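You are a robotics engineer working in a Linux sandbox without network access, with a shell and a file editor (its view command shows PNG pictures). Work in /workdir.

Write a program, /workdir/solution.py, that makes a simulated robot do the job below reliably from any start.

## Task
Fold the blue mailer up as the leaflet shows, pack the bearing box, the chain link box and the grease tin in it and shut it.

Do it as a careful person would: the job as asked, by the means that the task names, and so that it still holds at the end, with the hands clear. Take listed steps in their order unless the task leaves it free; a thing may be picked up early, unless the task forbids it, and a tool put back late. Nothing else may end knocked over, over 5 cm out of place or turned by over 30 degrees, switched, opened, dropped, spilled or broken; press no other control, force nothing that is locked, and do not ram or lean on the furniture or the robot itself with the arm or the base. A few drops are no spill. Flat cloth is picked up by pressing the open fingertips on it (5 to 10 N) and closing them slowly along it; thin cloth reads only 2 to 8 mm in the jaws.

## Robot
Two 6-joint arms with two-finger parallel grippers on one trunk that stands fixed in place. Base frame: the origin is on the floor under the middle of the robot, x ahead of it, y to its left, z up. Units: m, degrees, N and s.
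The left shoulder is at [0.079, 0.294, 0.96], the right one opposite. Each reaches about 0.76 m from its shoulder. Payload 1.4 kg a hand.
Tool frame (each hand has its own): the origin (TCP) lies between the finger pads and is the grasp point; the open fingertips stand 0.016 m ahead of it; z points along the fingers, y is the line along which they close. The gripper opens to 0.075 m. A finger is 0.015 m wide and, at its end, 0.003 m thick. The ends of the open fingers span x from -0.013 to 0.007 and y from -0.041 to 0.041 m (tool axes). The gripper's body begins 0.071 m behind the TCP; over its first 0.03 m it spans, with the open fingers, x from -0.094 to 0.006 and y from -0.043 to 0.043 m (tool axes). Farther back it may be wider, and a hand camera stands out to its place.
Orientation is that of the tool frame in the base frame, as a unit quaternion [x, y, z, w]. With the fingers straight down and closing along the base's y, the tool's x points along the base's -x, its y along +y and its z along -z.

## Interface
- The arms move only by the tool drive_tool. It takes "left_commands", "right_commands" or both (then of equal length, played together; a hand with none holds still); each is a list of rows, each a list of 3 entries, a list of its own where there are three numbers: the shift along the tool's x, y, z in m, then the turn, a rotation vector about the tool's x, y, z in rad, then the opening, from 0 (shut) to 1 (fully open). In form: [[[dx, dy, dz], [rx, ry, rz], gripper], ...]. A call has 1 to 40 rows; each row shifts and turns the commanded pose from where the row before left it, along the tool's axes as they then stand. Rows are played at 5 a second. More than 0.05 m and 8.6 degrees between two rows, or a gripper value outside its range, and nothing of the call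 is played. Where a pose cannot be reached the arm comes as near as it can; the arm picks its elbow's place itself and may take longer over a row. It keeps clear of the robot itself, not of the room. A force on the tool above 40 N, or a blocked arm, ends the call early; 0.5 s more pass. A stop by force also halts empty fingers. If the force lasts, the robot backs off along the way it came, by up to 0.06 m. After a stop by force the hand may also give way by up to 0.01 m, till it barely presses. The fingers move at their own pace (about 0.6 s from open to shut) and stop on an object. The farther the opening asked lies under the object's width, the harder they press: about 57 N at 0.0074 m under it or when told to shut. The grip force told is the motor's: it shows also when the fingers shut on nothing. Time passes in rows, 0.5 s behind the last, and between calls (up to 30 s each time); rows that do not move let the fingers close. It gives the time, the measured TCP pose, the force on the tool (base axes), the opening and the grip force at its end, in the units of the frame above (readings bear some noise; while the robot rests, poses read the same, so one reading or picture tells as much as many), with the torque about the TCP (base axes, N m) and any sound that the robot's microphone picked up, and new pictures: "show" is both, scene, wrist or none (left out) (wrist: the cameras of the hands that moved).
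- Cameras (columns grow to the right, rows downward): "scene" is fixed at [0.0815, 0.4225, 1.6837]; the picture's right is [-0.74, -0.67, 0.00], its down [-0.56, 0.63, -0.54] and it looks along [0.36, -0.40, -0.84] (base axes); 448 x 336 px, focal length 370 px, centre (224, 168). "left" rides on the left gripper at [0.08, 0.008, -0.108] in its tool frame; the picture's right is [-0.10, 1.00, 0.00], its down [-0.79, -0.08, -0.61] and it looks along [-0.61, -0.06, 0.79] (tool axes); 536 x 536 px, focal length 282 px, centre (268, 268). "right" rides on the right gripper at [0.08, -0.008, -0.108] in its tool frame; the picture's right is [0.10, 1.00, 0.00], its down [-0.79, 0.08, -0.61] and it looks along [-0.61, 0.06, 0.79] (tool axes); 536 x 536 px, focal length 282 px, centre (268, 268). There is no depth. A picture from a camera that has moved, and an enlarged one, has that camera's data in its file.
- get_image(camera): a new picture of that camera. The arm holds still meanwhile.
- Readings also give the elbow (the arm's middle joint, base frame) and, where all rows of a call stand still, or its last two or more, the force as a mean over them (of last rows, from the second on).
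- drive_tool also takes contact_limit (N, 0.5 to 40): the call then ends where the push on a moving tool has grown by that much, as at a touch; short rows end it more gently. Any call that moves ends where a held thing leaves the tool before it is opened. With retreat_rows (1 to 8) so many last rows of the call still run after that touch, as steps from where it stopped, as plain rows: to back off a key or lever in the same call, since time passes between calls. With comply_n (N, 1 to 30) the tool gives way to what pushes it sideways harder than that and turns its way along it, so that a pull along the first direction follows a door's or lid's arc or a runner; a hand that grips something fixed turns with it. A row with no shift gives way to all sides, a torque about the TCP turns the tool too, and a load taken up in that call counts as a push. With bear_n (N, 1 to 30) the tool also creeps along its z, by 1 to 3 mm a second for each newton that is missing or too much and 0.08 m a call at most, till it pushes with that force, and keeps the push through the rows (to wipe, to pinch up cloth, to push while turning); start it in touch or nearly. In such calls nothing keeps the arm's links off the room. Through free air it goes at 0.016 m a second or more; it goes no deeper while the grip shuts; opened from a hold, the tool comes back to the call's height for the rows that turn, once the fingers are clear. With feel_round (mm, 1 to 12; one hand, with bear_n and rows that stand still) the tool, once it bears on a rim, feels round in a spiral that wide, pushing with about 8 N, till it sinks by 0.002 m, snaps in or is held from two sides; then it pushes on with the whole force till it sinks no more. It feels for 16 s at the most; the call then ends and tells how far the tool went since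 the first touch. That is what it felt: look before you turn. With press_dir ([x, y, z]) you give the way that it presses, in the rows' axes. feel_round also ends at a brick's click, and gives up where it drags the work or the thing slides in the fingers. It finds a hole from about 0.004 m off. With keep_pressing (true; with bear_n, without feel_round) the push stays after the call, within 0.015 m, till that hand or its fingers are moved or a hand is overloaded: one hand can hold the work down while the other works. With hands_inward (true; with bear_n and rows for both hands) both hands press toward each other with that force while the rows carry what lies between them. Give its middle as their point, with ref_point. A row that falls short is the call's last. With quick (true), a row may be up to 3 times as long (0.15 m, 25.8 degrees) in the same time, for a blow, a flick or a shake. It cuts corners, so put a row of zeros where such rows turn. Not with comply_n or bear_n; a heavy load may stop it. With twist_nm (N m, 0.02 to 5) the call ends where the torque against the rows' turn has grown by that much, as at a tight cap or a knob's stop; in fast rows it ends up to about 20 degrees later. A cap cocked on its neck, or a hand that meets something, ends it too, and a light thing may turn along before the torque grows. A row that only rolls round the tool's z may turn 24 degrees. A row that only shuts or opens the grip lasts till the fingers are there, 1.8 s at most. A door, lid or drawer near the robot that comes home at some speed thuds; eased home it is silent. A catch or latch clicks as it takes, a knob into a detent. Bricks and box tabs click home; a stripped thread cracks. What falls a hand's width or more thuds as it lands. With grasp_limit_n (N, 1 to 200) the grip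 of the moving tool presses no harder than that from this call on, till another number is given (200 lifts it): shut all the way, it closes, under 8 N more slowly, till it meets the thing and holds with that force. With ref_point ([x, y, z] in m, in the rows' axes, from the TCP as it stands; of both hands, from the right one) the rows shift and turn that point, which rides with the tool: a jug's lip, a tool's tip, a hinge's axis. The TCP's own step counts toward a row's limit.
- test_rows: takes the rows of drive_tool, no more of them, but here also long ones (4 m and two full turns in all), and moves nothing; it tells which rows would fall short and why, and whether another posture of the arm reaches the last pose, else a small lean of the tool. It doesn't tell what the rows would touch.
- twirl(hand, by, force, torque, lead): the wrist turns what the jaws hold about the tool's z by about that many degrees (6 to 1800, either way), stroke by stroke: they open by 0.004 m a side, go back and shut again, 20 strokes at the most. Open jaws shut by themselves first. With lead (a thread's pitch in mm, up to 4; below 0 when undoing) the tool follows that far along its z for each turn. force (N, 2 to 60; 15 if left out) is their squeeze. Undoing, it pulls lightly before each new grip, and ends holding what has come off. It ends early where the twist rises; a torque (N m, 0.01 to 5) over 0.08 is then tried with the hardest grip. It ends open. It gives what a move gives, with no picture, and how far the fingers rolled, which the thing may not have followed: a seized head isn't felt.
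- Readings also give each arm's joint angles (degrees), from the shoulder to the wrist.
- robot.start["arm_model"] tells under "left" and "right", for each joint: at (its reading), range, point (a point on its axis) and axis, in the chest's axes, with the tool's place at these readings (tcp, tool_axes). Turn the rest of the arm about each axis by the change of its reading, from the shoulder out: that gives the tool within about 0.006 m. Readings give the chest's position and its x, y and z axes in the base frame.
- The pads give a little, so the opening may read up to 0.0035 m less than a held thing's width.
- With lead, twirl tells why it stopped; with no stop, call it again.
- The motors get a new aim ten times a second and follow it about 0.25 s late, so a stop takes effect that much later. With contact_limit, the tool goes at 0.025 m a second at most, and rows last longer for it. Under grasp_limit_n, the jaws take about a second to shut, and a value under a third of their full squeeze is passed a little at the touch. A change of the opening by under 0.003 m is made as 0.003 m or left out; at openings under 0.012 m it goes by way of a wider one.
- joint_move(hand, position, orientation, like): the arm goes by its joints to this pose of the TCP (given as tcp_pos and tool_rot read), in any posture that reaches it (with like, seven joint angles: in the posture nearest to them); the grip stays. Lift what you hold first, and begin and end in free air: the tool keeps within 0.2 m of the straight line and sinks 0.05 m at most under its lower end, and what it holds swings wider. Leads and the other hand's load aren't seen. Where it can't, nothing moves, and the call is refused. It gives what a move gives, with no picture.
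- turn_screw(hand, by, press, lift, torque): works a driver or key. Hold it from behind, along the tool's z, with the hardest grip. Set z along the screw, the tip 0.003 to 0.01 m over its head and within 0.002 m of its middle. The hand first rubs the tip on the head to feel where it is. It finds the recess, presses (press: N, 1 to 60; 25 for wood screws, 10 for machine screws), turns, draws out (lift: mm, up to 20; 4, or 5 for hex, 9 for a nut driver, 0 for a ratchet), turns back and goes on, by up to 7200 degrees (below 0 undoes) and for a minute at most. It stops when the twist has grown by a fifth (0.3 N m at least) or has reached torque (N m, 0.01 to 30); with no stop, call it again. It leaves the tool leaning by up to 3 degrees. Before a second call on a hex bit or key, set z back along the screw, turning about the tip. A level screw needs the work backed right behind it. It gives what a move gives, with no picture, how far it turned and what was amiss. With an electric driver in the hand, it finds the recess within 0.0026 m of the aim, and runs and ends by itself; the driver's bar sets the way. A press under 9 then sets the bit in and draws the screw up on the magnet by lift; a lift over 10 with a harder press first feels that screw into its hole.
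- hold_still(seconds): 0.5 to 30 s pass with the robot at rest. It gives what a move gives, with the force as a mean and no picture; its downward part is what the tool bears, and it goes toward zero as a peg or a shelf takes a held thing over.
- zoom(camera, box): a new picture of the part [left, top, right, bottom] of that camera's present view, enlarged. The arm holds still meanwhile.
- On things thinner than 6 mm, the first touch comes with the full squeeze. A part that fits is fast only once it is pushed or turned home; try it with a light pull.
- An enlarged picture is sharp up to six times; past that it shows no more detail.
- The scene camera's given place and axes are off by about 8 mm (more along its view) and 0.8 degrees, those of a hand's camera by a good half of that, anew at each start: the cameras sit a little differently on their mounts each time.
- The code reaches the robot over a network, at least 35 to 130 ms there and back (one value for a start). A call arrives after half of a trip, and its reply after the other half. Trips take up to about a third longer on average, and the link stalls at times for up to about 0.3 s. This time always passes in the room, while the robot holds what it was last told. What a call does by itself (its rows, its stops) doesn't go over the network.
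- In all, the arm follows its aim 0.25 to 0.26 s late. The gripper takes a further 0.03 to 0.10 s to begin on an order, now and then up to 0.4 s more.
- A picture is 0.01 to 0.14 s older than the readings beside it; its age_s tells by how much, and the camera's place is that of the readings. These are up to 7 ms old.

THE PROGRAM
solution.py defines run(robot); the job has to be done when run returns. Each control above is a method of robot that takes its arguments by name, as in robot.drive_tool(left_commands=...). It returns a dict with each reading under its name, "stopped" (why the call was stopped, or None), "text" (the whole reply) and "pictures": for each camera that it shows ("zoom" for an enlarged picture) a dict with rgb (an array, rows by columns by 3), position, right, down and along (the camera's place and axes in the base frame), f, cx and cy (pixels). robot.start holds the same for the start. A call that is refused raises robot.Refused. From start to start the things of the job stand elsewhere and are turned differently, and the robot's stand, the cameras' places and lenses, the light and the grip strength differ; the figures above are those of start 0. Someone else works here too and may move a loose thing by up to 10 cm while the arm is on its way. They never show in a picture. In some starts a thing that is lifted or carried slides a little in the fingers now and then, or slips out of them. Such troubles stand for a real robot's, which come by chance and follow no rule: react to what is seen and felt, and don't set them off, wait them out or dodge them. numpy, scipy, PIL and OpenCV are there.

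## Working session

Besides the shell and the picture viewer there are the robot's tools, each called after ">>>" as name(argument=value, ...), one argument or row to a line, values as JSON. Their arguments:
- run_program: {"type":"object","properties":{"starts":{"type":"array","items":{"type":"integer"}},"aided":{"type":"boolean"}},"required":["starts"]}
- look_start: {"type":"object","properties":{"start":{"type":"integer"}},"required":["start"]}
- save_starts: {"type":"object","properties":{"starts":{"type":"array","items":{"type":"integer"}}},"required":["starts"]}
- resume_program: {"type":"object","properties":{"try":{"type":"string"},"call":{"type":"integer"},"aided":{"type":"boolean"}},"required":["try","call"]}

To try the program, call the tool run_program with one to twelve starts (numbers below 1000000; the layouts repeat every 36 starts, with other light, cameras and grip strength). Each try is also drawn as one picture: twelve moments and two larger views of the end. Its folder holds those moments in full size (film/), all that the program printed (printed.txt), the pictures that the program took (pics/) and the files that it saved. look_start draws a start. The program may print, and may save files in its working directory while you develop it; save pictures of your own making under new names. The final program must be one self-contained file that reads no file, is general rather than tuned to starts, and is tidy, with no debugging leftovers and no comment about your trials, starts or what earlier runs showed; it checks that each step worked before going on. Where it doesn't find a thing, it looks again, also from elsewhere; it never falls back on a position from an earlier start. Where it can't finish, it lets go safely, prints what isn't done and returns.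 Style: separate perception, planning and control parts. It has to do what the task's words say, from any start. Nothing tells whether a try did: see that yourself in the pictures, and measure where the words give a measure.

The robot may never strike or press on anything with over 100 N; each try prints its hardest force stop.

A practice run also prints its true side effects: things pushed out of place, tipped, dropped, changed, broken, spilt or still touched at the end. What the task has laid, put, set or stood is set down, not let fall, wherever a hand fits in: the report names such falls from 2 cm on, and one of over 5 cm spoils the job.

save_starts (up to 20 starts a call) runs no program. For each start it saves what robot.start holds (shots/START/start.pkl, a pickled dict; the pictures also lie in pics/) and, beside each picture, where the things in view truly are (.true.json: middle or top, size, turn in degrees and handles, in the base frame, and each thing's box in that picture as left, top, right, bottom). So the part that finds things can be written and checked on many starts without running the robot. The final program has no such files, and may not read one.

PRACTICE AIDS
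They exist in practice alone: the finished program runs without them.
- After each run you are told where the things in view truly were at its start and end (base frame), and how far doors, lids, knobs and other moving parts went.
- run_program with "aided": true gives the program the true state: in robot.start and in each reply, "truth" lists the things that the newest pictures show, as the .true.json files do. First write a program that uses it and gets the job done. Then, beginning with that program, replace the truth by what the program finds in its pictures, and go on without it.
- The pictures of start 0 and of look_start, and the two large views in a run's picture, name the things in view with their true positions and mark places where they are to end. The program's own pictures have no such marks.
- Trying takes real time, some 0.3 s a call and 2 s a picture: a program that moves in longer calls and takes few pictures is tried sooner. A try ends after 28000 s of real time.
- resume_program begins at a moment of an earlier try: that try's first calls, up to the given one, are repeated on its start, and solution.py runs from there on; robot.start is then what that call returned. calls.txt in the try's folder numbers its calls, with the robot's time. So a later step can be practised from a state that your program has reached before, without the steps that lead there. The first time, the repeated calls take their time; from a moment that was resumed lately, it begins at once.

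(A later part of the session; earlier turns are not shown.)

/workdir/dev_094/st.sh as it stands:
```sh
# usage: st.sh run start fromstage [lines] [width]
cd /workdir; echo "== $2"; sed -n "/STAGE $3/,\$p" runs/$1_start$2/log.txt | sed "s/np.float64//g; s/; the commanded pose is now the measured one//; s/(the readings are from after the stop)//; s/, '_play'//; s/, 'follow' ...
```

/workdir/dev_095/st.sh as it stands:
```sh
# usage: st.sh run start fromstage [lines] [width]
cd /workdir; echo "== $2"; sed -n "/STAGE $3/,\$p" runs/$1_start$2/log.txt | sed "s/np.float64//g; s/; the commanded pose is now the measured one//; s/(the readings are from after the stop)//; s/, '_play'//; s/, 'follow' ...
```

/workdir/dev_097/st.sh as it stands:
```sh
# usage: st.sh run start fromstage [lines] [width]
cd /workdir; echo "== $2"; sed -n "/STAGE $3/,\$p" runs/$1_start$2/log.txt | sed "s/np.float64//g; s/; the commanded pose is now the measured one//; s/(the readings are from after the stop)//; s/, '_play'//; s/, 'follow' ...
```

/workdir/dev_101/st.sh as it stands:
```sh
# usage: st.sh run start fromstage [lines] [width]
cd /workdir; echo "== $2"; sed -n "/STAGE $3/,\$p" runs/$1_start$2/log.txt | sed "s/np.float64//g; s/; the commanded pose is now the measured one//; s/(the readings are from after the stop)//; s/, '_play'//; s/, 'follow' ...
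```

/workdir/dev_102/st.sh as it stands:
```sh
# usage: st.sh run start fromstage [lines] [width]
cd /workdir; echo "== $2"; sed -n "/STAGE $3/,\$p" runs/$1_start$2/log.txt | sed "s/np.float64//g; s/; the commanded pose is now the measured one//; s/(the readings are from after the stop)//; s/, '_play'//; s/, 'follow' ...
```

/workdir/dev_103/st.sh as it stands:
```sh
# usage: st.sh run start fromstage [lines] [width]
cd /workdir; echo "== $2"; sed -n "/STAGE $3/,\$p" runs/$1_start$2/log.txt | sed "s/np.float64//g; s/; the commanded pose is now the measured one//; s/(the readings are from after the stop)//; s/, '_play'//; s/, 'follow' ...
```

```bash
cd /workdir; cat dev/g_job.py
```

```text
# =============================================================================
# The job
# =============================================================================

class Worker:
    """What is known of the bench, and the ways to move about, look and hold the mailer."""

    def __init__(self, robot):
        self.body = Body(robot)
        self.arms = self.body.arms
        self.mailer, self.locked = None, {}
        self.rivals = []                # other shapes that the mailer may have till it is seen well
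        self.resting = None             # the shape that it should spring to if it were let go
        self.busy = "left", {}          # the hand that worked last, and the creases that it worked on
        self.spares, self.tray = {}, {}
        self.bench = Room()
        self.chance = np.random.default_rng(0)

    # ---- moving about ----

    def room(self, without=()):
        spares = {spare: pose for spare, pose in self.spares.items() if spare not in without}
        return Room(self.bench.front, list(self.tray.values()), spares)

    def space(self, hand):
        shapes = [self.mailer, *self.rivals] if self.mailer else [Mailer(SIDE_PLACE)]
        return Space(np.vstack([shape.cloud() for shape in shapes]), self.arms[other(hand)].spheres(), self.room())

    def go(self, hand, posture, gap=None, rest=4, **more):
        """Takes an arm through free space to a posture; if it comes to rest well off it, its command is set anew."""
        arm = self.arms[hand]
        for again in (False, True):
            if arm.astray or again:
                self.body.resync(hand)
            route = find_route(arm.model, arm.aim, posture, max(arm.gap, gap or 0.0), self.space(hand), **more)
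            self.body.follow({hand: arm.joint_track(route, gap)}, rest=rest)
            if rest < 3 or np.abs(arm.aim - arm.q).max() < np.radians(2):
                break
        if rest > 2:
            arm.learn_lag()

    def let_go(self, hand):
        """Takes the pressure off a hand that holds the mailer, and lifts it."""
        arm = self.arms[hand]
        if arm.hold:
            pose, clasps, arm.hold = arm.goal(), arm.hold.clasps, None
            if clasps:
                rise = max(0.045, BENCH + 0.08 - (pose @ TIP)[2])
                away = [Step(pose, gap=self.body.gap(hand) + 0.008)] * 5 + [Step(pose.shifted(rise * EZ), gap=0.032)]
            else:
                away = [Step(pose.shifted(0.045 * EZ))]
            self.body.move(hand, [Step(pose, force=arm.force / 2), Step(pose), *away], rest=4)

    def park(self, hand):
        self.let_go(hand)
        if not np.allclose(self.arms[hand].aim, PARKED[hand]):
            self.go(hand, PARKED[hand], rest=1)

    def back_off(self, hand):
        """From wherever a stroke was cut short, takes the force off and draws the hand out by the freest way."""
        arm, space = self.arms[hand], self.space(hand)
        if arm.hold and not arm.astray:
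            return self.let_go(hand)
        if arm.force.any() and not arm.astray:
            self.body.move(hand, [Step(arm.goal())] * 3)
        spheres, back = arm_spheres(arm.model, arm.q, arm.gap), -arm.pose().R[:, 2]
        if space.clearance(spheres) < 0.025:
            ways = [0.075 * unit(share * back + (1 - share) * EZ) for share in (0.0, 0.5, 1.0)]
            self.body.withdraw(hand, max(ways, key=lambda way: sum(
                min(0.01, space.clearance(spheres + np.r_[k * way, 0])) for k in np.linspace(0.2, 1, 5))))

    def free_hands(self):
        """Gets both hands clear after a step has been cut short."""
        hands = self.busy[0], other(self.busy[0])
        for hand in hands:
            self.back_off(hand)
        for hand in hands:
            self.body.resync(hand)
        for hand in hands:
            self.park(hand)

    # ---- looking ----

    def unlocked(self, spread):
        spread = {name: 2.5 for name, angle in self.mailer.angles.items() if abs(angle) > 5} | spread
        return {name: width for name, width in spread.items() if name not in self.locked}

    def sight(self, views, spread):
        """The best fit near the expected shape or a rival; failing that, with wider creases or at another place."""
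        seen = max((track_mailer(views, shape, spread) for shape in (self.mailer, *self.rivals)), key=lambda s: s.merit)
        wide = {name: 40 for name in seen.unsure(spread) if spread.get(name, 0) > 6}
        if wide:
            widely = track_mailer(views, self.mailer, spread | wide)
            seen = widely if widely.merit > seen.merit and widely.share() > seen.share() else seen
        if seen.share() < 0.45:
            guess = search_mailer([*views, self.body.look("scene")], self.mailer)
            seen = max(seen, track_mailer(views, guess, spread), key=lambda s: s.merit)
        return seen

    def observe(self, watch=(), mover=None):
        """Fits the mailer to new pictures; while it is in doubt, the mover looks from elsewhere.

        watch: the creases that may have changed, and by about how many degrees; from 20 on, one look is not trusted."""
        spread, views = self.unlocked(dict(watch)), [self.body.look(hand) for hand in HANDS]
        seen = self.sight(views, spread)
        doubts = seen.unsure(spread)
        doubts += [name for name, width in spread.items() if name not in doubts
                   and (width >= 20 or abs(seen.mailer.angles[name] - self.mailer.angles[name]) > 5 + width)]
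        for _ in range(2):
            if not doubts or mover is None:
                break
            self.rivals.append(seen.mailer)
            posture = viewing_posture(self.arms[mover].model, views[HANDS.index(mover)], mover, seen.mailer,
                                      [name for name in doubts if name != "floor"], self.space(mover), self.chance)
            if posture is not None:
                self.go(mover, posture)
                views.append(self.body.look(mover))
                seen = self.sight(views, spread)
                doubts = seen.unsure(spread)
        if seen.is_lost():
            raise JobFailed("the mailer is not to be seen")
        self.mailer, self.rivals = seen.mailer, []

    def glance(self, hands, watch=()):
        """Brings the mailer up to date if these cameras show it well."""
        spread = self.unlocked(dict.fromkeys(watch, 3))
        seen = track_mailer([self.body.look(hand) for hand in hands], self.mailer, spread)
        if seen.is_lost():
            raise JobFailed("the mailer has moved")
        if "floor" not in seen.unsure(spread):
            self.mailer = seen.mailer

    # ---- strokes ----

    def plan(self, hand, *groups, others=NO_SPHERES):
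        stroke = choose_from_groups(self.arms[hand].model, self.mailer, groups, spaces(self.mailer, self.bench, others))
        if stroke is None:
            raise JobFailed(f"the {hand} hand has no room to work")
        return stroke

    def plan_pair(self, mailer, hand, groups, holds, margin):
        """A stroke of this hand and a hold of the other one that keeps out of its way, or None."""
        work = choose_from_groups(self.arms[hand].model, mailer, groups, spaces(mailer, self.bench), margin)
        if work is None:
            return None
        helper, space_at = self.arms[other(hand)], spaces_beside(mailer, self.bench, work)
        if helper.hold and mailer is self.mailer:
            kept = Stroke(helper.hold.handled, brace=[Step(helper.goal(), helper.gap, bracing(work.push(), -14))])
            kept.rate(helper.model, space_at)
            if kept.merit > 5:
                return work, kept
        hold = choose_from_groups(helper.model, mailer, holds(work.push()), space_at, margin=8)
        return hold and (work, hold)

    def set_up(self, place, hand, groups, holds, margin=4):
        """Plans a stroke, if it can with this margin, has the other hand hold the mailer for it, and returns it.

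        If the mailer does not stand well for that, it is first slid to the place, or to a better one near by."""
        place = on_bench(place, self.bench)
        for moves in range(4):
            options = [self.mailer] if is_near(self.mailer.pose, place, 0.035, 12) else []
            options += [self.mailer.placed(pose) for pose in places_around(place)
                        if not is_near(self.mailer.pose, pose, 0.006, 2)]
            best = -np.inf, None, None
            for mailer in [option for option in options if option.pose.p[0] > self.bench.front + 0.04]:
                stays = mailer is self.mailer
                if not (stays or self.plan_move(mailer, mailer.pose)):
                    continue
                if pair := self.plan_pair(mailer, hand, groups, holds, margin):
                    merit = min(pair[0].merit + 4 - margin, pair[1].merit) + (3 + moves) * stays
                    best = max(best, (merit, mailer, pair), key=lambda option: option[0])
                    if merit > 6:
                        break
            _, mailer, pair = best
            if mailer is self.mailer:
                self.hold(other(hand), pair[1])
                return pair[0]
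            if mailer is None:
                break
            self.place(mailer.pose)
        raise JobFailed(f"the {hand} hand has no room to work")

    def prepare(self, hand, stroke, watch=()):
        """Goes to the stroke's beginning, looks again, and fits the stroke to the mailer as it then stands."""
        self.let_go(hand)
        self.go(hand, stroke.postures[0], stroke.steps()[0].gap)
        self.glance([hand], watch)
        return drawn_up(stroke.design, self.mailer)

    def play(self, hand, stroke, *parts):
        """Does these parts of a stroke, or all of them."""
        for name in parts or stroke.parts:
            steps = stroke.parts[name]
            self.body.move(hand, steps, rest={"leave": 4, "approach": 2}.get(name, 1), grasp_limit_n=stroke.grips.get(name, 25))
            if name == "approach":
                self.body.settle(hand)
            self.mailer = self.mailer.bent(next((step.bends for step in steps[::-1] if step.bends), {}))

    def begin(self, hand, stroke, watch):
        stroke = self.prepare(hand, stroke, watch)
        self.busy, self.rivals, self.resting = (hand, watch), [self.mailer], self.mailer
        return stroke

    def perform(self, hand, stroke, watch):
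        self.play(hand, self.begin(hand, stroke, watch))
        self.observe(watch, mover=hand)
        self.resting = None

    def take_hold(self, hand, stroke, watch=()):
        self.play(hand, self.prepare(hand, stroke, watch), *(name for name in stroke.parts if name not in ("brace", "slide", "leave")))
        self.arms[hand].hold = stroke

    def hold(self, hand, stroke):
        if "press" not in stroke.parts:
            return self.body.move(hand, [Step(self.arms[hand].goal(), force=-14 * EZ)])
        self.let_go(hand)
        if sphere_distances(stroke.swept(), self.arms[other(hand)].spheres()).min() < 0.03:
            self.park(other(hand))
        self.take_hold(hand, stroke)

    # ---- moving the mailer ----

    def plan_move(self, mailer, goal):
        """The strokes that slide the mailer to the goal, or None: the right hand's on a wall
        once one is finished, and till then both hands' on flat card."""
        if mailer.is_rolled(-1):
            groups = {"right": side_clasps(-1, force=2, goal=goal) + front_clasps(-1, force=2, goal=goal)}
        else:
            groups = {hand: [press_designs(hand, drag_spots(side_of(hand), mailer), force=8, goal=goal)] for hand in HANDS[::-1]}
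        strokes, taken = {}, NO_SPHERES
        for hand in groups:
            strokes[hand] = choose_from_groups(self.arms[hand].model, mailer, groups[hand], spaces(mailer, self.bench, taken))
            if strokes[hand] is None:
                return None
            taken = strokes[hand].spheres[0]
        return strokes

    def pull(self, hand, spot, goal):
        """The steps by which a pressing hand drags its spot along to the goal; None if it is off the spot or lacks room."""
        arm = self.arms[hand]
        steps = drag_steps(arm.goal(), spot, 8, self.mailer.pose, goal)
        stroke = Stroke(drag=steps, leave=[Step(steps[-1].pose.shifted(0.045 * EZ))])
        stroke.rate(arm.model, lambda *_: Space(np.zeros((0, 3))))
        if stroke.merit > 0 and np.linalg.norm(arm.goal() @ TIP - self.mailer.pose @ spot) < 0.028:
            return steps
        return None

    def drag(self, strokes, goal):
        """Both hands press on the mailer and slide it to the goal."""
        for hand in HANDS:
            self.let_go(hand)
        for hand, stroke in strokes.items():
            self.go(hand, stroke.postures[0], 0.0)
        planned = self.mailer.pose
        self.observe()
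        if not is_near(self.mailer.pose, planned, 0.015, 5):
            return
        for part in ("approach", "press"):
            self.body.move_both({hand: stroke.design(self.mailer).parts[part] for hand, stroke in strokes.items()})
        for _ in range(4):
            pulls = {hand: self.pull(hand, stroke.design.args[1], goal) for hand, stroke in strokes.items()}
            if is_near(self.mailer.pose, goal, 0.004, 1.5) or not all(pulls.values()):
                break
            self.body.move_both(pulls, rest=3)
            self.mailer = self.mailer.placed(goal)
            self.observe()
        for hand, stroke in strokes.items():
            self.arms[hand].hold = stroke
            self.let_go(hand)

    def slide(self, strokes, goal):
        """The right hand takes a wall and slides the mailer to the goal."""
        arm = self.arms["right"]
        self.park("left")
        if not (arm.hold and arm.hold.clasps and arm.hold.handled == strokes["right"].handled):
            self.take_hold("right", strokes["right"])
        self.body.move("right", slide_steps(arm.goal(), self.mailer.pose, goal), rest=4)
        self.mailer = self.mailer.placed(goal)
        self.observe()

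    def place(self, goal):
        """Slides the mailer to the goal, in several pulls where one will not do."""
        for _ in range(7):
            most = min(1.0, 35 / max(self.mailer.pose.gap(goal)[1], 1))
            for share in (1, 0.6, 0.3):
                stop = self.mailer.pose.toward(goal, most * share)
                if strokes := self.plan_move(self.mailer, stop):
                    break
            else:
                raise JobFailed("the hands cannot reach the mailer to slide it")
            (self.slide if self.mailer.is_rolled(-1) else self.drag)(strokes, stop)
            if is_near(self.mailer.pose, goal, 0.01, 3):
                return
        raise JobFailed("the mailer would not slide into place")


def until(done, tries, complaint):
    """Counts the tries of a step till it is done."""
    for count in range(tries + 1):
        if done():
            return
        if count == tries:
            raise JobFailed(complaint)
        yield count


class Job(Worker):
    """The steps of the leaflet, and the packing."""

    TRIES = 6

    def __init__(self, robot):
        super().__init__(robot)
        self.left_to_do = self.steps()

    def steps(self):
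        return [
            ("find the blank", self.calibrate),
            *((f"raise the {wall} wall", partial(self.raise_wall, wall)) for wall in WALL_PLACES),
            *((f"fold in the {HANDS[side < 0]} {wall} ear", partial(self.fold_ear, wall, side)) for wall, side in EAR_PLACES),
            *((f"raise the {HANDS[side < 0]} side wall", partial(self.raise_side, side)) for side in (1, -1)),
            *((f"roll in the {HANDS[side < 0]} side wall", partial(self.close_side, side)) for side in (-1, 1)),
            ("pack the spares", self.pack_all),
            *((f"bend the lid's {HANDS[side < 0]} wing", partial(self.bend_wing, side)) for side in (-1, 1)),
            ("bend the tuck flap", self.bend_tuck),
            ("shut the lid", self.shut_lid)]

    def work(self):
        while self.left_to_do:
            self.attempt(self.left_to_do[0][1])
            self.left_to_do.pop(0)

    def attempt(self, step):
        """Does a step; whenever it fails, frees the hands, looks again and starts it over."""
        for tries in range(self.TRIES):
            try:
                if tries:
                    self.recover()
                return step()
            except JobFailed:
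                if tries == self.TRIES - 1:
                    raise

    def past(self, crease, angle):
        return lambda: self.mailer.angles[crease] > angle

    def recover(self):
        if self.resting:
            self.mailer, self.rivals = self.resting.placed(self.mailer.pose), [self.mailer]
        self.free_hands()
        if self.mailer:
            hand, watch = self.busy
            self.observe(dict.fromkeys(watch, 12), mover=hand)
        self.resting = None

    def find_blank(self):
        """The flat blank's pose; if the first pictures do not show it, the hands look down on the bench."""
        views = [self.body.look(camera) for camera in ("scene", *HANDS)]
        for hand in (*HANDS, None):
            if blank := locate_flat_blank(views, BENCH + CARD):
                return blank
            if hand:
                self.park(other(hand))
                posture = overhead_posture(self.arms[hand].model, hand, SIDE_PLACE.p + 0.06 * EX, self.space(hand))
                if posture is not None:
                    self.go(hand, posture, FULL_GAP)
                views = [self.body.look(camera) for camera in ("scene", hand)]
        raise JobFailed("the blank is not to be seen")

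    def calibrate(self):
        """Swings the right arm in from the rack, finds the flat blank, and measures both arms against it."""
        self.mailer, right = None, self.arms["right"]
        if right.aim[0] < 0:
            self.body.follow({"right": right.joint_track([np.r_[0, right.aim[1:]]])})
        blank = self.find_blank()
        calibration = Calibration({hand: arm.model for hand, arm in self.arms.items()}, blank)
        self.body.look_at_blank("scene", blank)
        survey = []
        for hand, count in (("right", 8), ("left", 8), ("right", 1)):
            arm, views = self.arms[hand], []
            self.park(other(hand))
            for posture in survey_postures(arm.model, hand, calibration.blank, count, self.chance):
                self.go(hand, posture, FULL_GAP)
                views.append(self.body.look_at_blank(hand, calibration.blank))
                survey.append((views[-1], arm.model, arm.q.copy(), arm.way.copy()))
                shows = calibration.add(hand, *survey[-1][2:], views[-1])
            if len(views) > 4:
                calibration.add_fingertips(hand, views)
        if not (calibration.is_sound() and shows):
            raise JobFailed("the pictures of the blank do not agree")
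        front = find_bench_front([view.taken_from(model.camera(q, way), view.blockers) for view, model, q, way in survey])
        self.mailer, self.bench = Mailer(calibration.blank), Room(front or min(0.345, calibration.blank.p[0] - 0.1))

    # ---- the front and the back wall ----

    def raise_wall(self, wall):
        """The wall's left ear is lifted off the bench, and the wall is turned up by it; it is bent
        over so far that it springs back to nearly upright."""
        ear, outward, overbend = sided("ear_" + wall, 1), 1 if wall == "back" else -1, 159
        for _ in until(self.past(wall, {"back": 83, "front": 76}[wall]), 8, f"the {wall} wall would not stand up"):
            now, ear_now = self.mailer.angles[wall], self.mailer.angles[ear]
            overbend = min(overbend + 2 * (now > 70), 164)
            spots, watch = [(0, -190), (16, -190)], {wall: 8, ear: 15, sided("ear_" + wall, -1): 12}
            if now < 12 and ear_now < 25:
                groups, spots, watch = [ear_lifts(wall)], [(x, -185) for x in (16 * outward, 0, 16)], {ear: 15}
            elif wall == "front" and now > 35 and ear_now < 22:
                groups = tip_over_plans(14 + 1.5 * (overbend - 159))
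            else:
                groups = [designs for top, designs in carry_plans(wall, overbend) if rest_angle(top) > now - 5]
            self.perform("left", self.set_up(WALL_PLACES[wall], "left", groups, press_holds("right", spots)), watch)

    def fold_ear(self, wall, side):
        ear, hand = sided("ear_" + wall, side), HANDS[side < 0]
        watch = {wall: 4, ear: 15} | ({sided("wing", side): 8} if wall == "back" else {})
        for _ in until(self.past(ear, 80), 4, f"the {ear} would not fold in"):
            down = -np.sign(self.mailer.crease(ear)[1][2])
            groups = [partial(steered_designs, partial(push_stroke, ear, down * lower, 0.044, 166, 0.03, early))
                      for lower, early in ((0.012, 0.004), (0.012, 0.007), (0.012, 0.01), (0.0, 0.01))]
            holds = press_holds(other(hand), [(x, -190 * side) for x in (0, 16)])
            self.perform(hand, self.set_up(EAR_PLACES[wall, side], hand, groups, holds, margin=9), watch)

    # ---- the side walls ----

    def set_up_side(self, side, groups, **more):
        """The other hand holds the mailer by its own side wall once that is finished, and till then by the floor."""
        if self.mailer.is_rolled(-side):
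            holds = partial(side_clasps, -side, force=14)
        else:
            holds = press_holds(HANDS[side > 0], floor_spots(-side))
        return self.set_up(SIDE_PLACE, HANDS[side < 0], groups, holds, **more)

    def raise_side(self, side):
        outer, inner = curled(side, 0, 0)
        for count in until(self.past(outer, 25), 8, f"the {outer} wall would not rise"):
            lifted = self.mailer.angles[outer] + self.mailer.angles[inner] > 3.2
            groups = side_raises(side) if lifted else side_lifts(side, 0.7 * count)
            self.perform(HANDS[side < 0], self.set_up_side(side, groups), {outer: 10, inner: 8, sided("ear_back", side): 8})

    def straighten(self, wall, side):
        """Folding the ears leaves their wall leaning out; drawn upright once, it stays so."""
        hand, watch = HANDS[side < 0], dict.fromkeys((wall, sided("ear_" + wall, side)), 6)
        for _ in range(3):
            if self.mailer.angles[wall] > 83.5:
                return
            self.perform(hand, self.set_up_side(side, ear_draws(wall, side)), watch)

    def roll_side(self, side):
        hand, groups = HANDS[side < 0], [side_rolls(side)]
        self.raise_side(side)
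        if self.locked:
            stroke = self.set_up_side(side, groups, margin=8)
        else:
            self.straighten("back", -side)
            self.let_go(other(hand))
            stroke = self.set_up(SIDE_PLACE, hand, groups, partial(corner_clasps, -side), margin=8)
        stroke = self.begin(hand, stroke, [*curled(side, 0, 0), "front", "back", *ears_of(1), *ears_of(-1)])
        self.resting = self.resting.bent(curled(side, 53, 104) | dict.fromkeys(ears_of(side), 87))
        self.play(hand, stroke, "approach", "sweep", "lower")
        if self.arms[hand].sunk() < -0.012:
            raise JobFailed("the inner wall would not go down")
        self.play(hand, stroke, "pinch", "reopen", "nip")
        for _ in range(2):
            if self.body.gap(hand) > 0.011:         # the tabs have stuck on the floor, short of their slots
                self.play(hand, stroke, "reopen", "pinch", "reopen", "nip")
        self.play(hand, stroke, "iron", "relax", "leave")

    def seat_side(self, side, force):
        hand = HANDS[side < 0]
        stroke = self.plan(hand, seat_designs(side, force), others=self.arms[other(hand)].spheres())
        self.play(hand, self.prepare(hand, stroke))

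    def has_clicked(self, side):
        """Whether both tabs have been heard; if not, it looks whether the side has sprung open again."""
        if self.body.clicks < 2:
            self.rivals = [self.resting.placed(self.mailer.pose)]
            self.observe(dict.fromkeys((*curled(side, 0, 0), "front", "back"), 6), mover=HANDS[side < 0])
        return self.body.clicks >= 2

    def close_side(self, side):
        """Rolls the inner wall down till both its tabs have clicked into the floor, pushing harder each time."""
        outer, inner = curled(side, 0, 0)
        for count in until(lambda: self.body.clicks >= 2, 4, f"the tabs of the {inner} wall would not click home"):
            self.roll_side(side)
            if not self.has_clicked(side) and self.mailer.angles[outer] > 78:
                self.seat_side(side, min(22 + 3 * count, 28))
                self.has_clicked(side)
        self.lock_side(side)

    def lock_side(self, side):
        self.locked |= curled(side, 90, 180) | dict.fromkeys(ears_of(side), 90)
        self.mailer, self.rivals, self.resting = self.mailer.bent({"front": 88, "back": 88} | self.locked), [], None
        self.observe(dict.fromkeys(ears_of(-side), 6))
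        self.body.clicks = 0
```

```bash
cd /workdir; sh dev/st.sh 107 120 s06 60 200; for s in 88 89 101 109 111 112 115 118 124 131 134; do echo -n "$s: "; awk '/STAGE s06/{f=1} /STAGE s07/{f=0} f' runs/107_start$s/log.txt | grep -E "plan R push|wingR" | cut -c1-110 | tail -3 | tr '\n' '|'; echo; done
```

```text
== 120
STAGE s06 fold in the right back ear #214 t573
plan R push ear_back_right 0.012 0.044 166 0.03 0.004 z[-0.2 0.4 -0.9] z[ 0.6 0.5 -0.6] m9 
plan R push ear_back_right 0.012 0.044 166 0.03 0.007 z[-0.1 0.8 -0.6] z[ 0.6 0.5 -0.6] m12 
plan L press left [0  0.19 0 ] (0, 0, 0) m26 
drag [0.41  0.243] -26 press right [ 0  -0.185 0  ] (15, 0, 0) m29 press left [0  0.185 0  ] (15, -50, 90) m20
  see#219 [0.371 0.247] 3 s0.93/293 
      #222 M=[0.405, 0.251, 0.742] -23 t0
  see#224 [0.406 0.247] -23 s0.93/148 [floor]
  see#227 [0.408 0.245] -24 s0.95/146 [floor]
      #228 M=[0.409, 0.247, 0.742] -25 t0
  see#230 [0.41  0.244] -25 s0.97/142 [floor]
plan R push ear_back_right 0.012 0.044 166 0.03 0.004 z[-0.2 0.4 -0.9] z[ 0.6 0.5 -0.6] m8 
plan R push ear_back_right 0.012 0.044 166 0.03 0.007 z[ 0  0.5 -0.9] z[ 0.6 0.5 -0.6] m12 
plan L press left [0  0.19 0 ] (0, 0, 0) m26 
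  see#234 [0.41  0.242] -25 s0.98/155 
  see#240 [0.41  0.243] -25 s0.97/76 
      #243 ebR=168 wingR=107 M=[0.416, 0.245, 0.744] -23 t1
      #244 ebR=90 efR=80 wingR=51
  see#246 [0.416 0.242] -23 s0.93/333 front=70(76) back=74 ebR=90 wingR=-0(51) [wingR]
  see#246 [0.417 0.242] -23 s0.88/304 front=69(76) back=74 ebR=-18(90) wingR=-7(51) [ebR, wingR]
  see#246 [0.417 0.242] -23 s0.97/347 front=69(76) back=74 ebR=90 wingR=50 
  see#248 [0.417 0.242] -23 s0.86/585 front=69(76) back=75 ebR=90 wingR=19(51) [wingR]
  see#248 [0.417 0.242] -23 s0.81/525 front=69(76) back=75 ebR=5(90) wingR=19(51) [ebR, wingR]
  see#248 [0.417 0.242] -23 s0.97/548 front=69(76) back=75 ebR=89 wingR=50 
STAGE s07 raise the left side wall #248 t677
plan L lift outer_left inner_left 0.0 0.061 20 104 (9, 6.0)..[70 0] 0 -1 m17 
plan R press right [ 0  -0.025 0  ] (40, -25, 0) m20 
drag [0.382 0.237] 1 press right [ 0  -0.185 0  ] (15, 0, -45) m14 press left [0  0.185 0  ] (0, 0, 0) m27
  see#253 [0.416 0.242] -23 s0.94/367 front=70(76) 
      #256 M=[0.389, 0.241, 0.742] -2 t0
  see#258 [0.389 0.238] -3 s0.97/234 front=70(76) [floor]
      #259 M=[0.384, 0.241, 0.742] 0 t0
  see#261 [0.385 0.238] -0 s0.96/225 front=71(76) [floor]
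plan L lift outer_left inner_left 0.0 0.061 20 104 (9, 6.0)..[70 0] 0 -1 m17 
plan R press right [ 0  -0.025 0  ] (40, -25, 0) m18 
      #264 front=70
   resync 264 right [ 0.5 -1.6  2.  -1.3  1.2 -0.6] 
  see#267 [0.384 0.239] -0 s0.93/229 
  see#271 [0.385 0.238] 0 s0.98/126 
      #275 innerL=12 outerL=37 topL=13
      #276 innerL=7 outerL=84
      #277 innerL=1 outerL=40 topL=5
  see#279 [0.383 0.238] -0 s0.86/290 ebL=85 outerL=39 innerL=3 
  see#279 [0.384 0.238] -0 s0.66/309 ebL=86 outerL=17(40) innerL=2 [outerL, innerL]
STAGE s08 raise the right side wall #279 t748
plan R NONE lift_stroke 
plan R lift outer_right inner_right 0.0 0.061 20 104 (9, 6.0)..[70 0] 10 -1 m11 
plan L press left [0  0.025 0  ] (15, 0, 0) m15 
  see#283 [0.385 0.239] -0 s0.91/147 
  see#287 [0.386 0.238] -0 s0.98/124 
  see#294 [0.386 0.24 ] -1 s0.93/338 ebR=89 outerR=0 innerR=-0 
  see#294 [0.386 0.24 ] -1 s0.94/338 ebR=89 outerR=-0 innerR=-0 
  see#296 [0.385 0.24 ] -0 s0.62/552 ebR=89 outerR=34(0) innerR=0 [outerR, innerR]
  see#296 [0.385 0.239] -0 s0.89/532 ebR=89 outerR=-0 innerR=0 
  see#296 [0.385 0.239] -0 s0.89/532 ebR=89 outerR=-0 innerR=0 
plan R NONE lift_stroke 
plan R lift outer_right inner_right 0.0 0.061 20 104 (9, 6.7)..[70 0] 10 -1 m12 
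  see#299 [0.384 0.239] -0 s0.98/125 
  see#306 [0.385 0.24 ] -1 s0.88/290 front=66(70) ebR=89 outerR=0 innerR=-0 
  see#306 [0.385 0.24 ] -1 s0.93/340 ebR=89 outerR=0 innerR=-0 
88:   see#272 [0.408 0.244] -24 s0.87/665 back=72 ebR=90 wingR=0 |  see#272 [0.408 0.244] -24 s0.79/657 back=72 ebR=-28(90) wingR=0 ['ebR']|  see#272 [0.408 0.244] -24 s0.87/664 back=72 ebR=90 wingR=0 |
89: plan R push ear_back_right 0.012 0.044 166 0.03 0.004 z[-0.1 0.8 -0.6] z[ 0.6 0.5 -0.6] m13 |  see#269 [0.403 0.247] -24 s0.91/386 back=73 ebR=89 wingR=-1 |  see#269 [0.403 0.247] -24 s0.84/359 back=73 ebR=-29(89) wingR=-2 ['ebR']|
101: plan R push ear_back_right 0.012 0.044 166 0.03 0.004 z[-0.1 0.8 -0.6] z[ 0.6 0.5 -0.6] m12 |  see#275 [0.41  0.244] -25 s0.93/383 back=72 ebR=92 wingR=0 |  see#275 [0.41  0.244] -25 s0.86/364 back=72 ebR=-28(92) wingR=0 ['ebR']|
109: plan R push ear_back_right 0.012 0.044 166 0.03 0.004 z[-0.1 0.8 -0.6] z[ 0.6 0.5 -0.6] m11 |  see#249 [0.409 0.243] -25 s0.93/380 back=75 ebR=91 wingR=-1 |  see#249 [0.409 0.243] -25 s0.87/357 back=75 ebR=-27(92) wingR=-2 ['ebR']|
111:   see#258 [0.405 0.246] -24 s0.99/585 back=73 ebR=91 wingR=0 |  see#258 [0.405 0.246] -24 s0.96/557 back=73 ebR=3(92) wingR=0 ['ebR']|  see#258 [0.405 0.246] -24 s0.99/585 back=73 ebR=91 wingR=0 |
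112: plan R push ear_back_right 0.012 0.044 166 0.03 0.004 z[-0.1 0.8 -0.6] z[ 0.6 0.5 -0.6] m12 |  see#245 [0.406 0.245] -24 s0.97/377 back=73 ebR=90 wingR=-1 |  see#245 [0.406 0.245] -24 s0.91/354 back=73 ebR=-29(90) wingR=-1 ['ebR']|
115: plan R push ear_back_right 0.012 0.044 166 0.03 0.007 z[-0.1 0.8 -0.6] z[ 0.6 0.5 -0.6] m12 |  see#247 [0.408 0.244] -25 s0.93/368 back=73 ebR=91 wingR=0 |  see#247 [0.408 0.244] -25 s0.87/344 back=73 ebR=-27(91) wingR=0 ['ebR']|
118:   see#263 [0.422 0.245] -24 s0.96/670 back=74 ebR=91 wingR=0 |  see#263 [0.422 0.245] -24 s0.92/630 back=74 ebR=15(92) wingR=0 ['ebR']|  see#263 [0.422 0.245] -24 s0.96/671 back=74 ebR=91 wingR=0 |
124: plan R push ear_back_right 0.012 0.044 166 0.03 0.004 z[-0.1 0.8 -0.6] z[ 0.6 0.5 -0.6] m12 |  see#263 [0.408 0.248] -27 s0.95/411 back=73 ebR=91 wingR=-0 |  see#263 [0.408 0.248] -27 s0.89/390 back=73 ebR=-28(91) wingR=0 ['ebR']|
131:   see#246 [0.39  0.259] -30 s0.95/565 back=67 ebR=87 wingR=0 |  see#246 [0.391 0.259] -30 s0.86/563 back=68 ebR=-53(87) wingR=0 ['ebR']|  see#246 [0.39  0.259] -30 s0.95/565 back=67 ebR=87 wingR=0 |
134: plan R push ear_back_right 0.012 0.044 166 0.03 0.004 z[-0.1 0.8 -0.6] z[ 0.6 0.5 -0.6] m13 |  see#252 [0.407 0.244] -24 s0.97/369 back=74 ebR=90 wingR=-0 |  see#252 [0.407 0.244] -24 s0.91/344 back=74 ebR=-26(90) wingR=-0 ['ebR']|
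```

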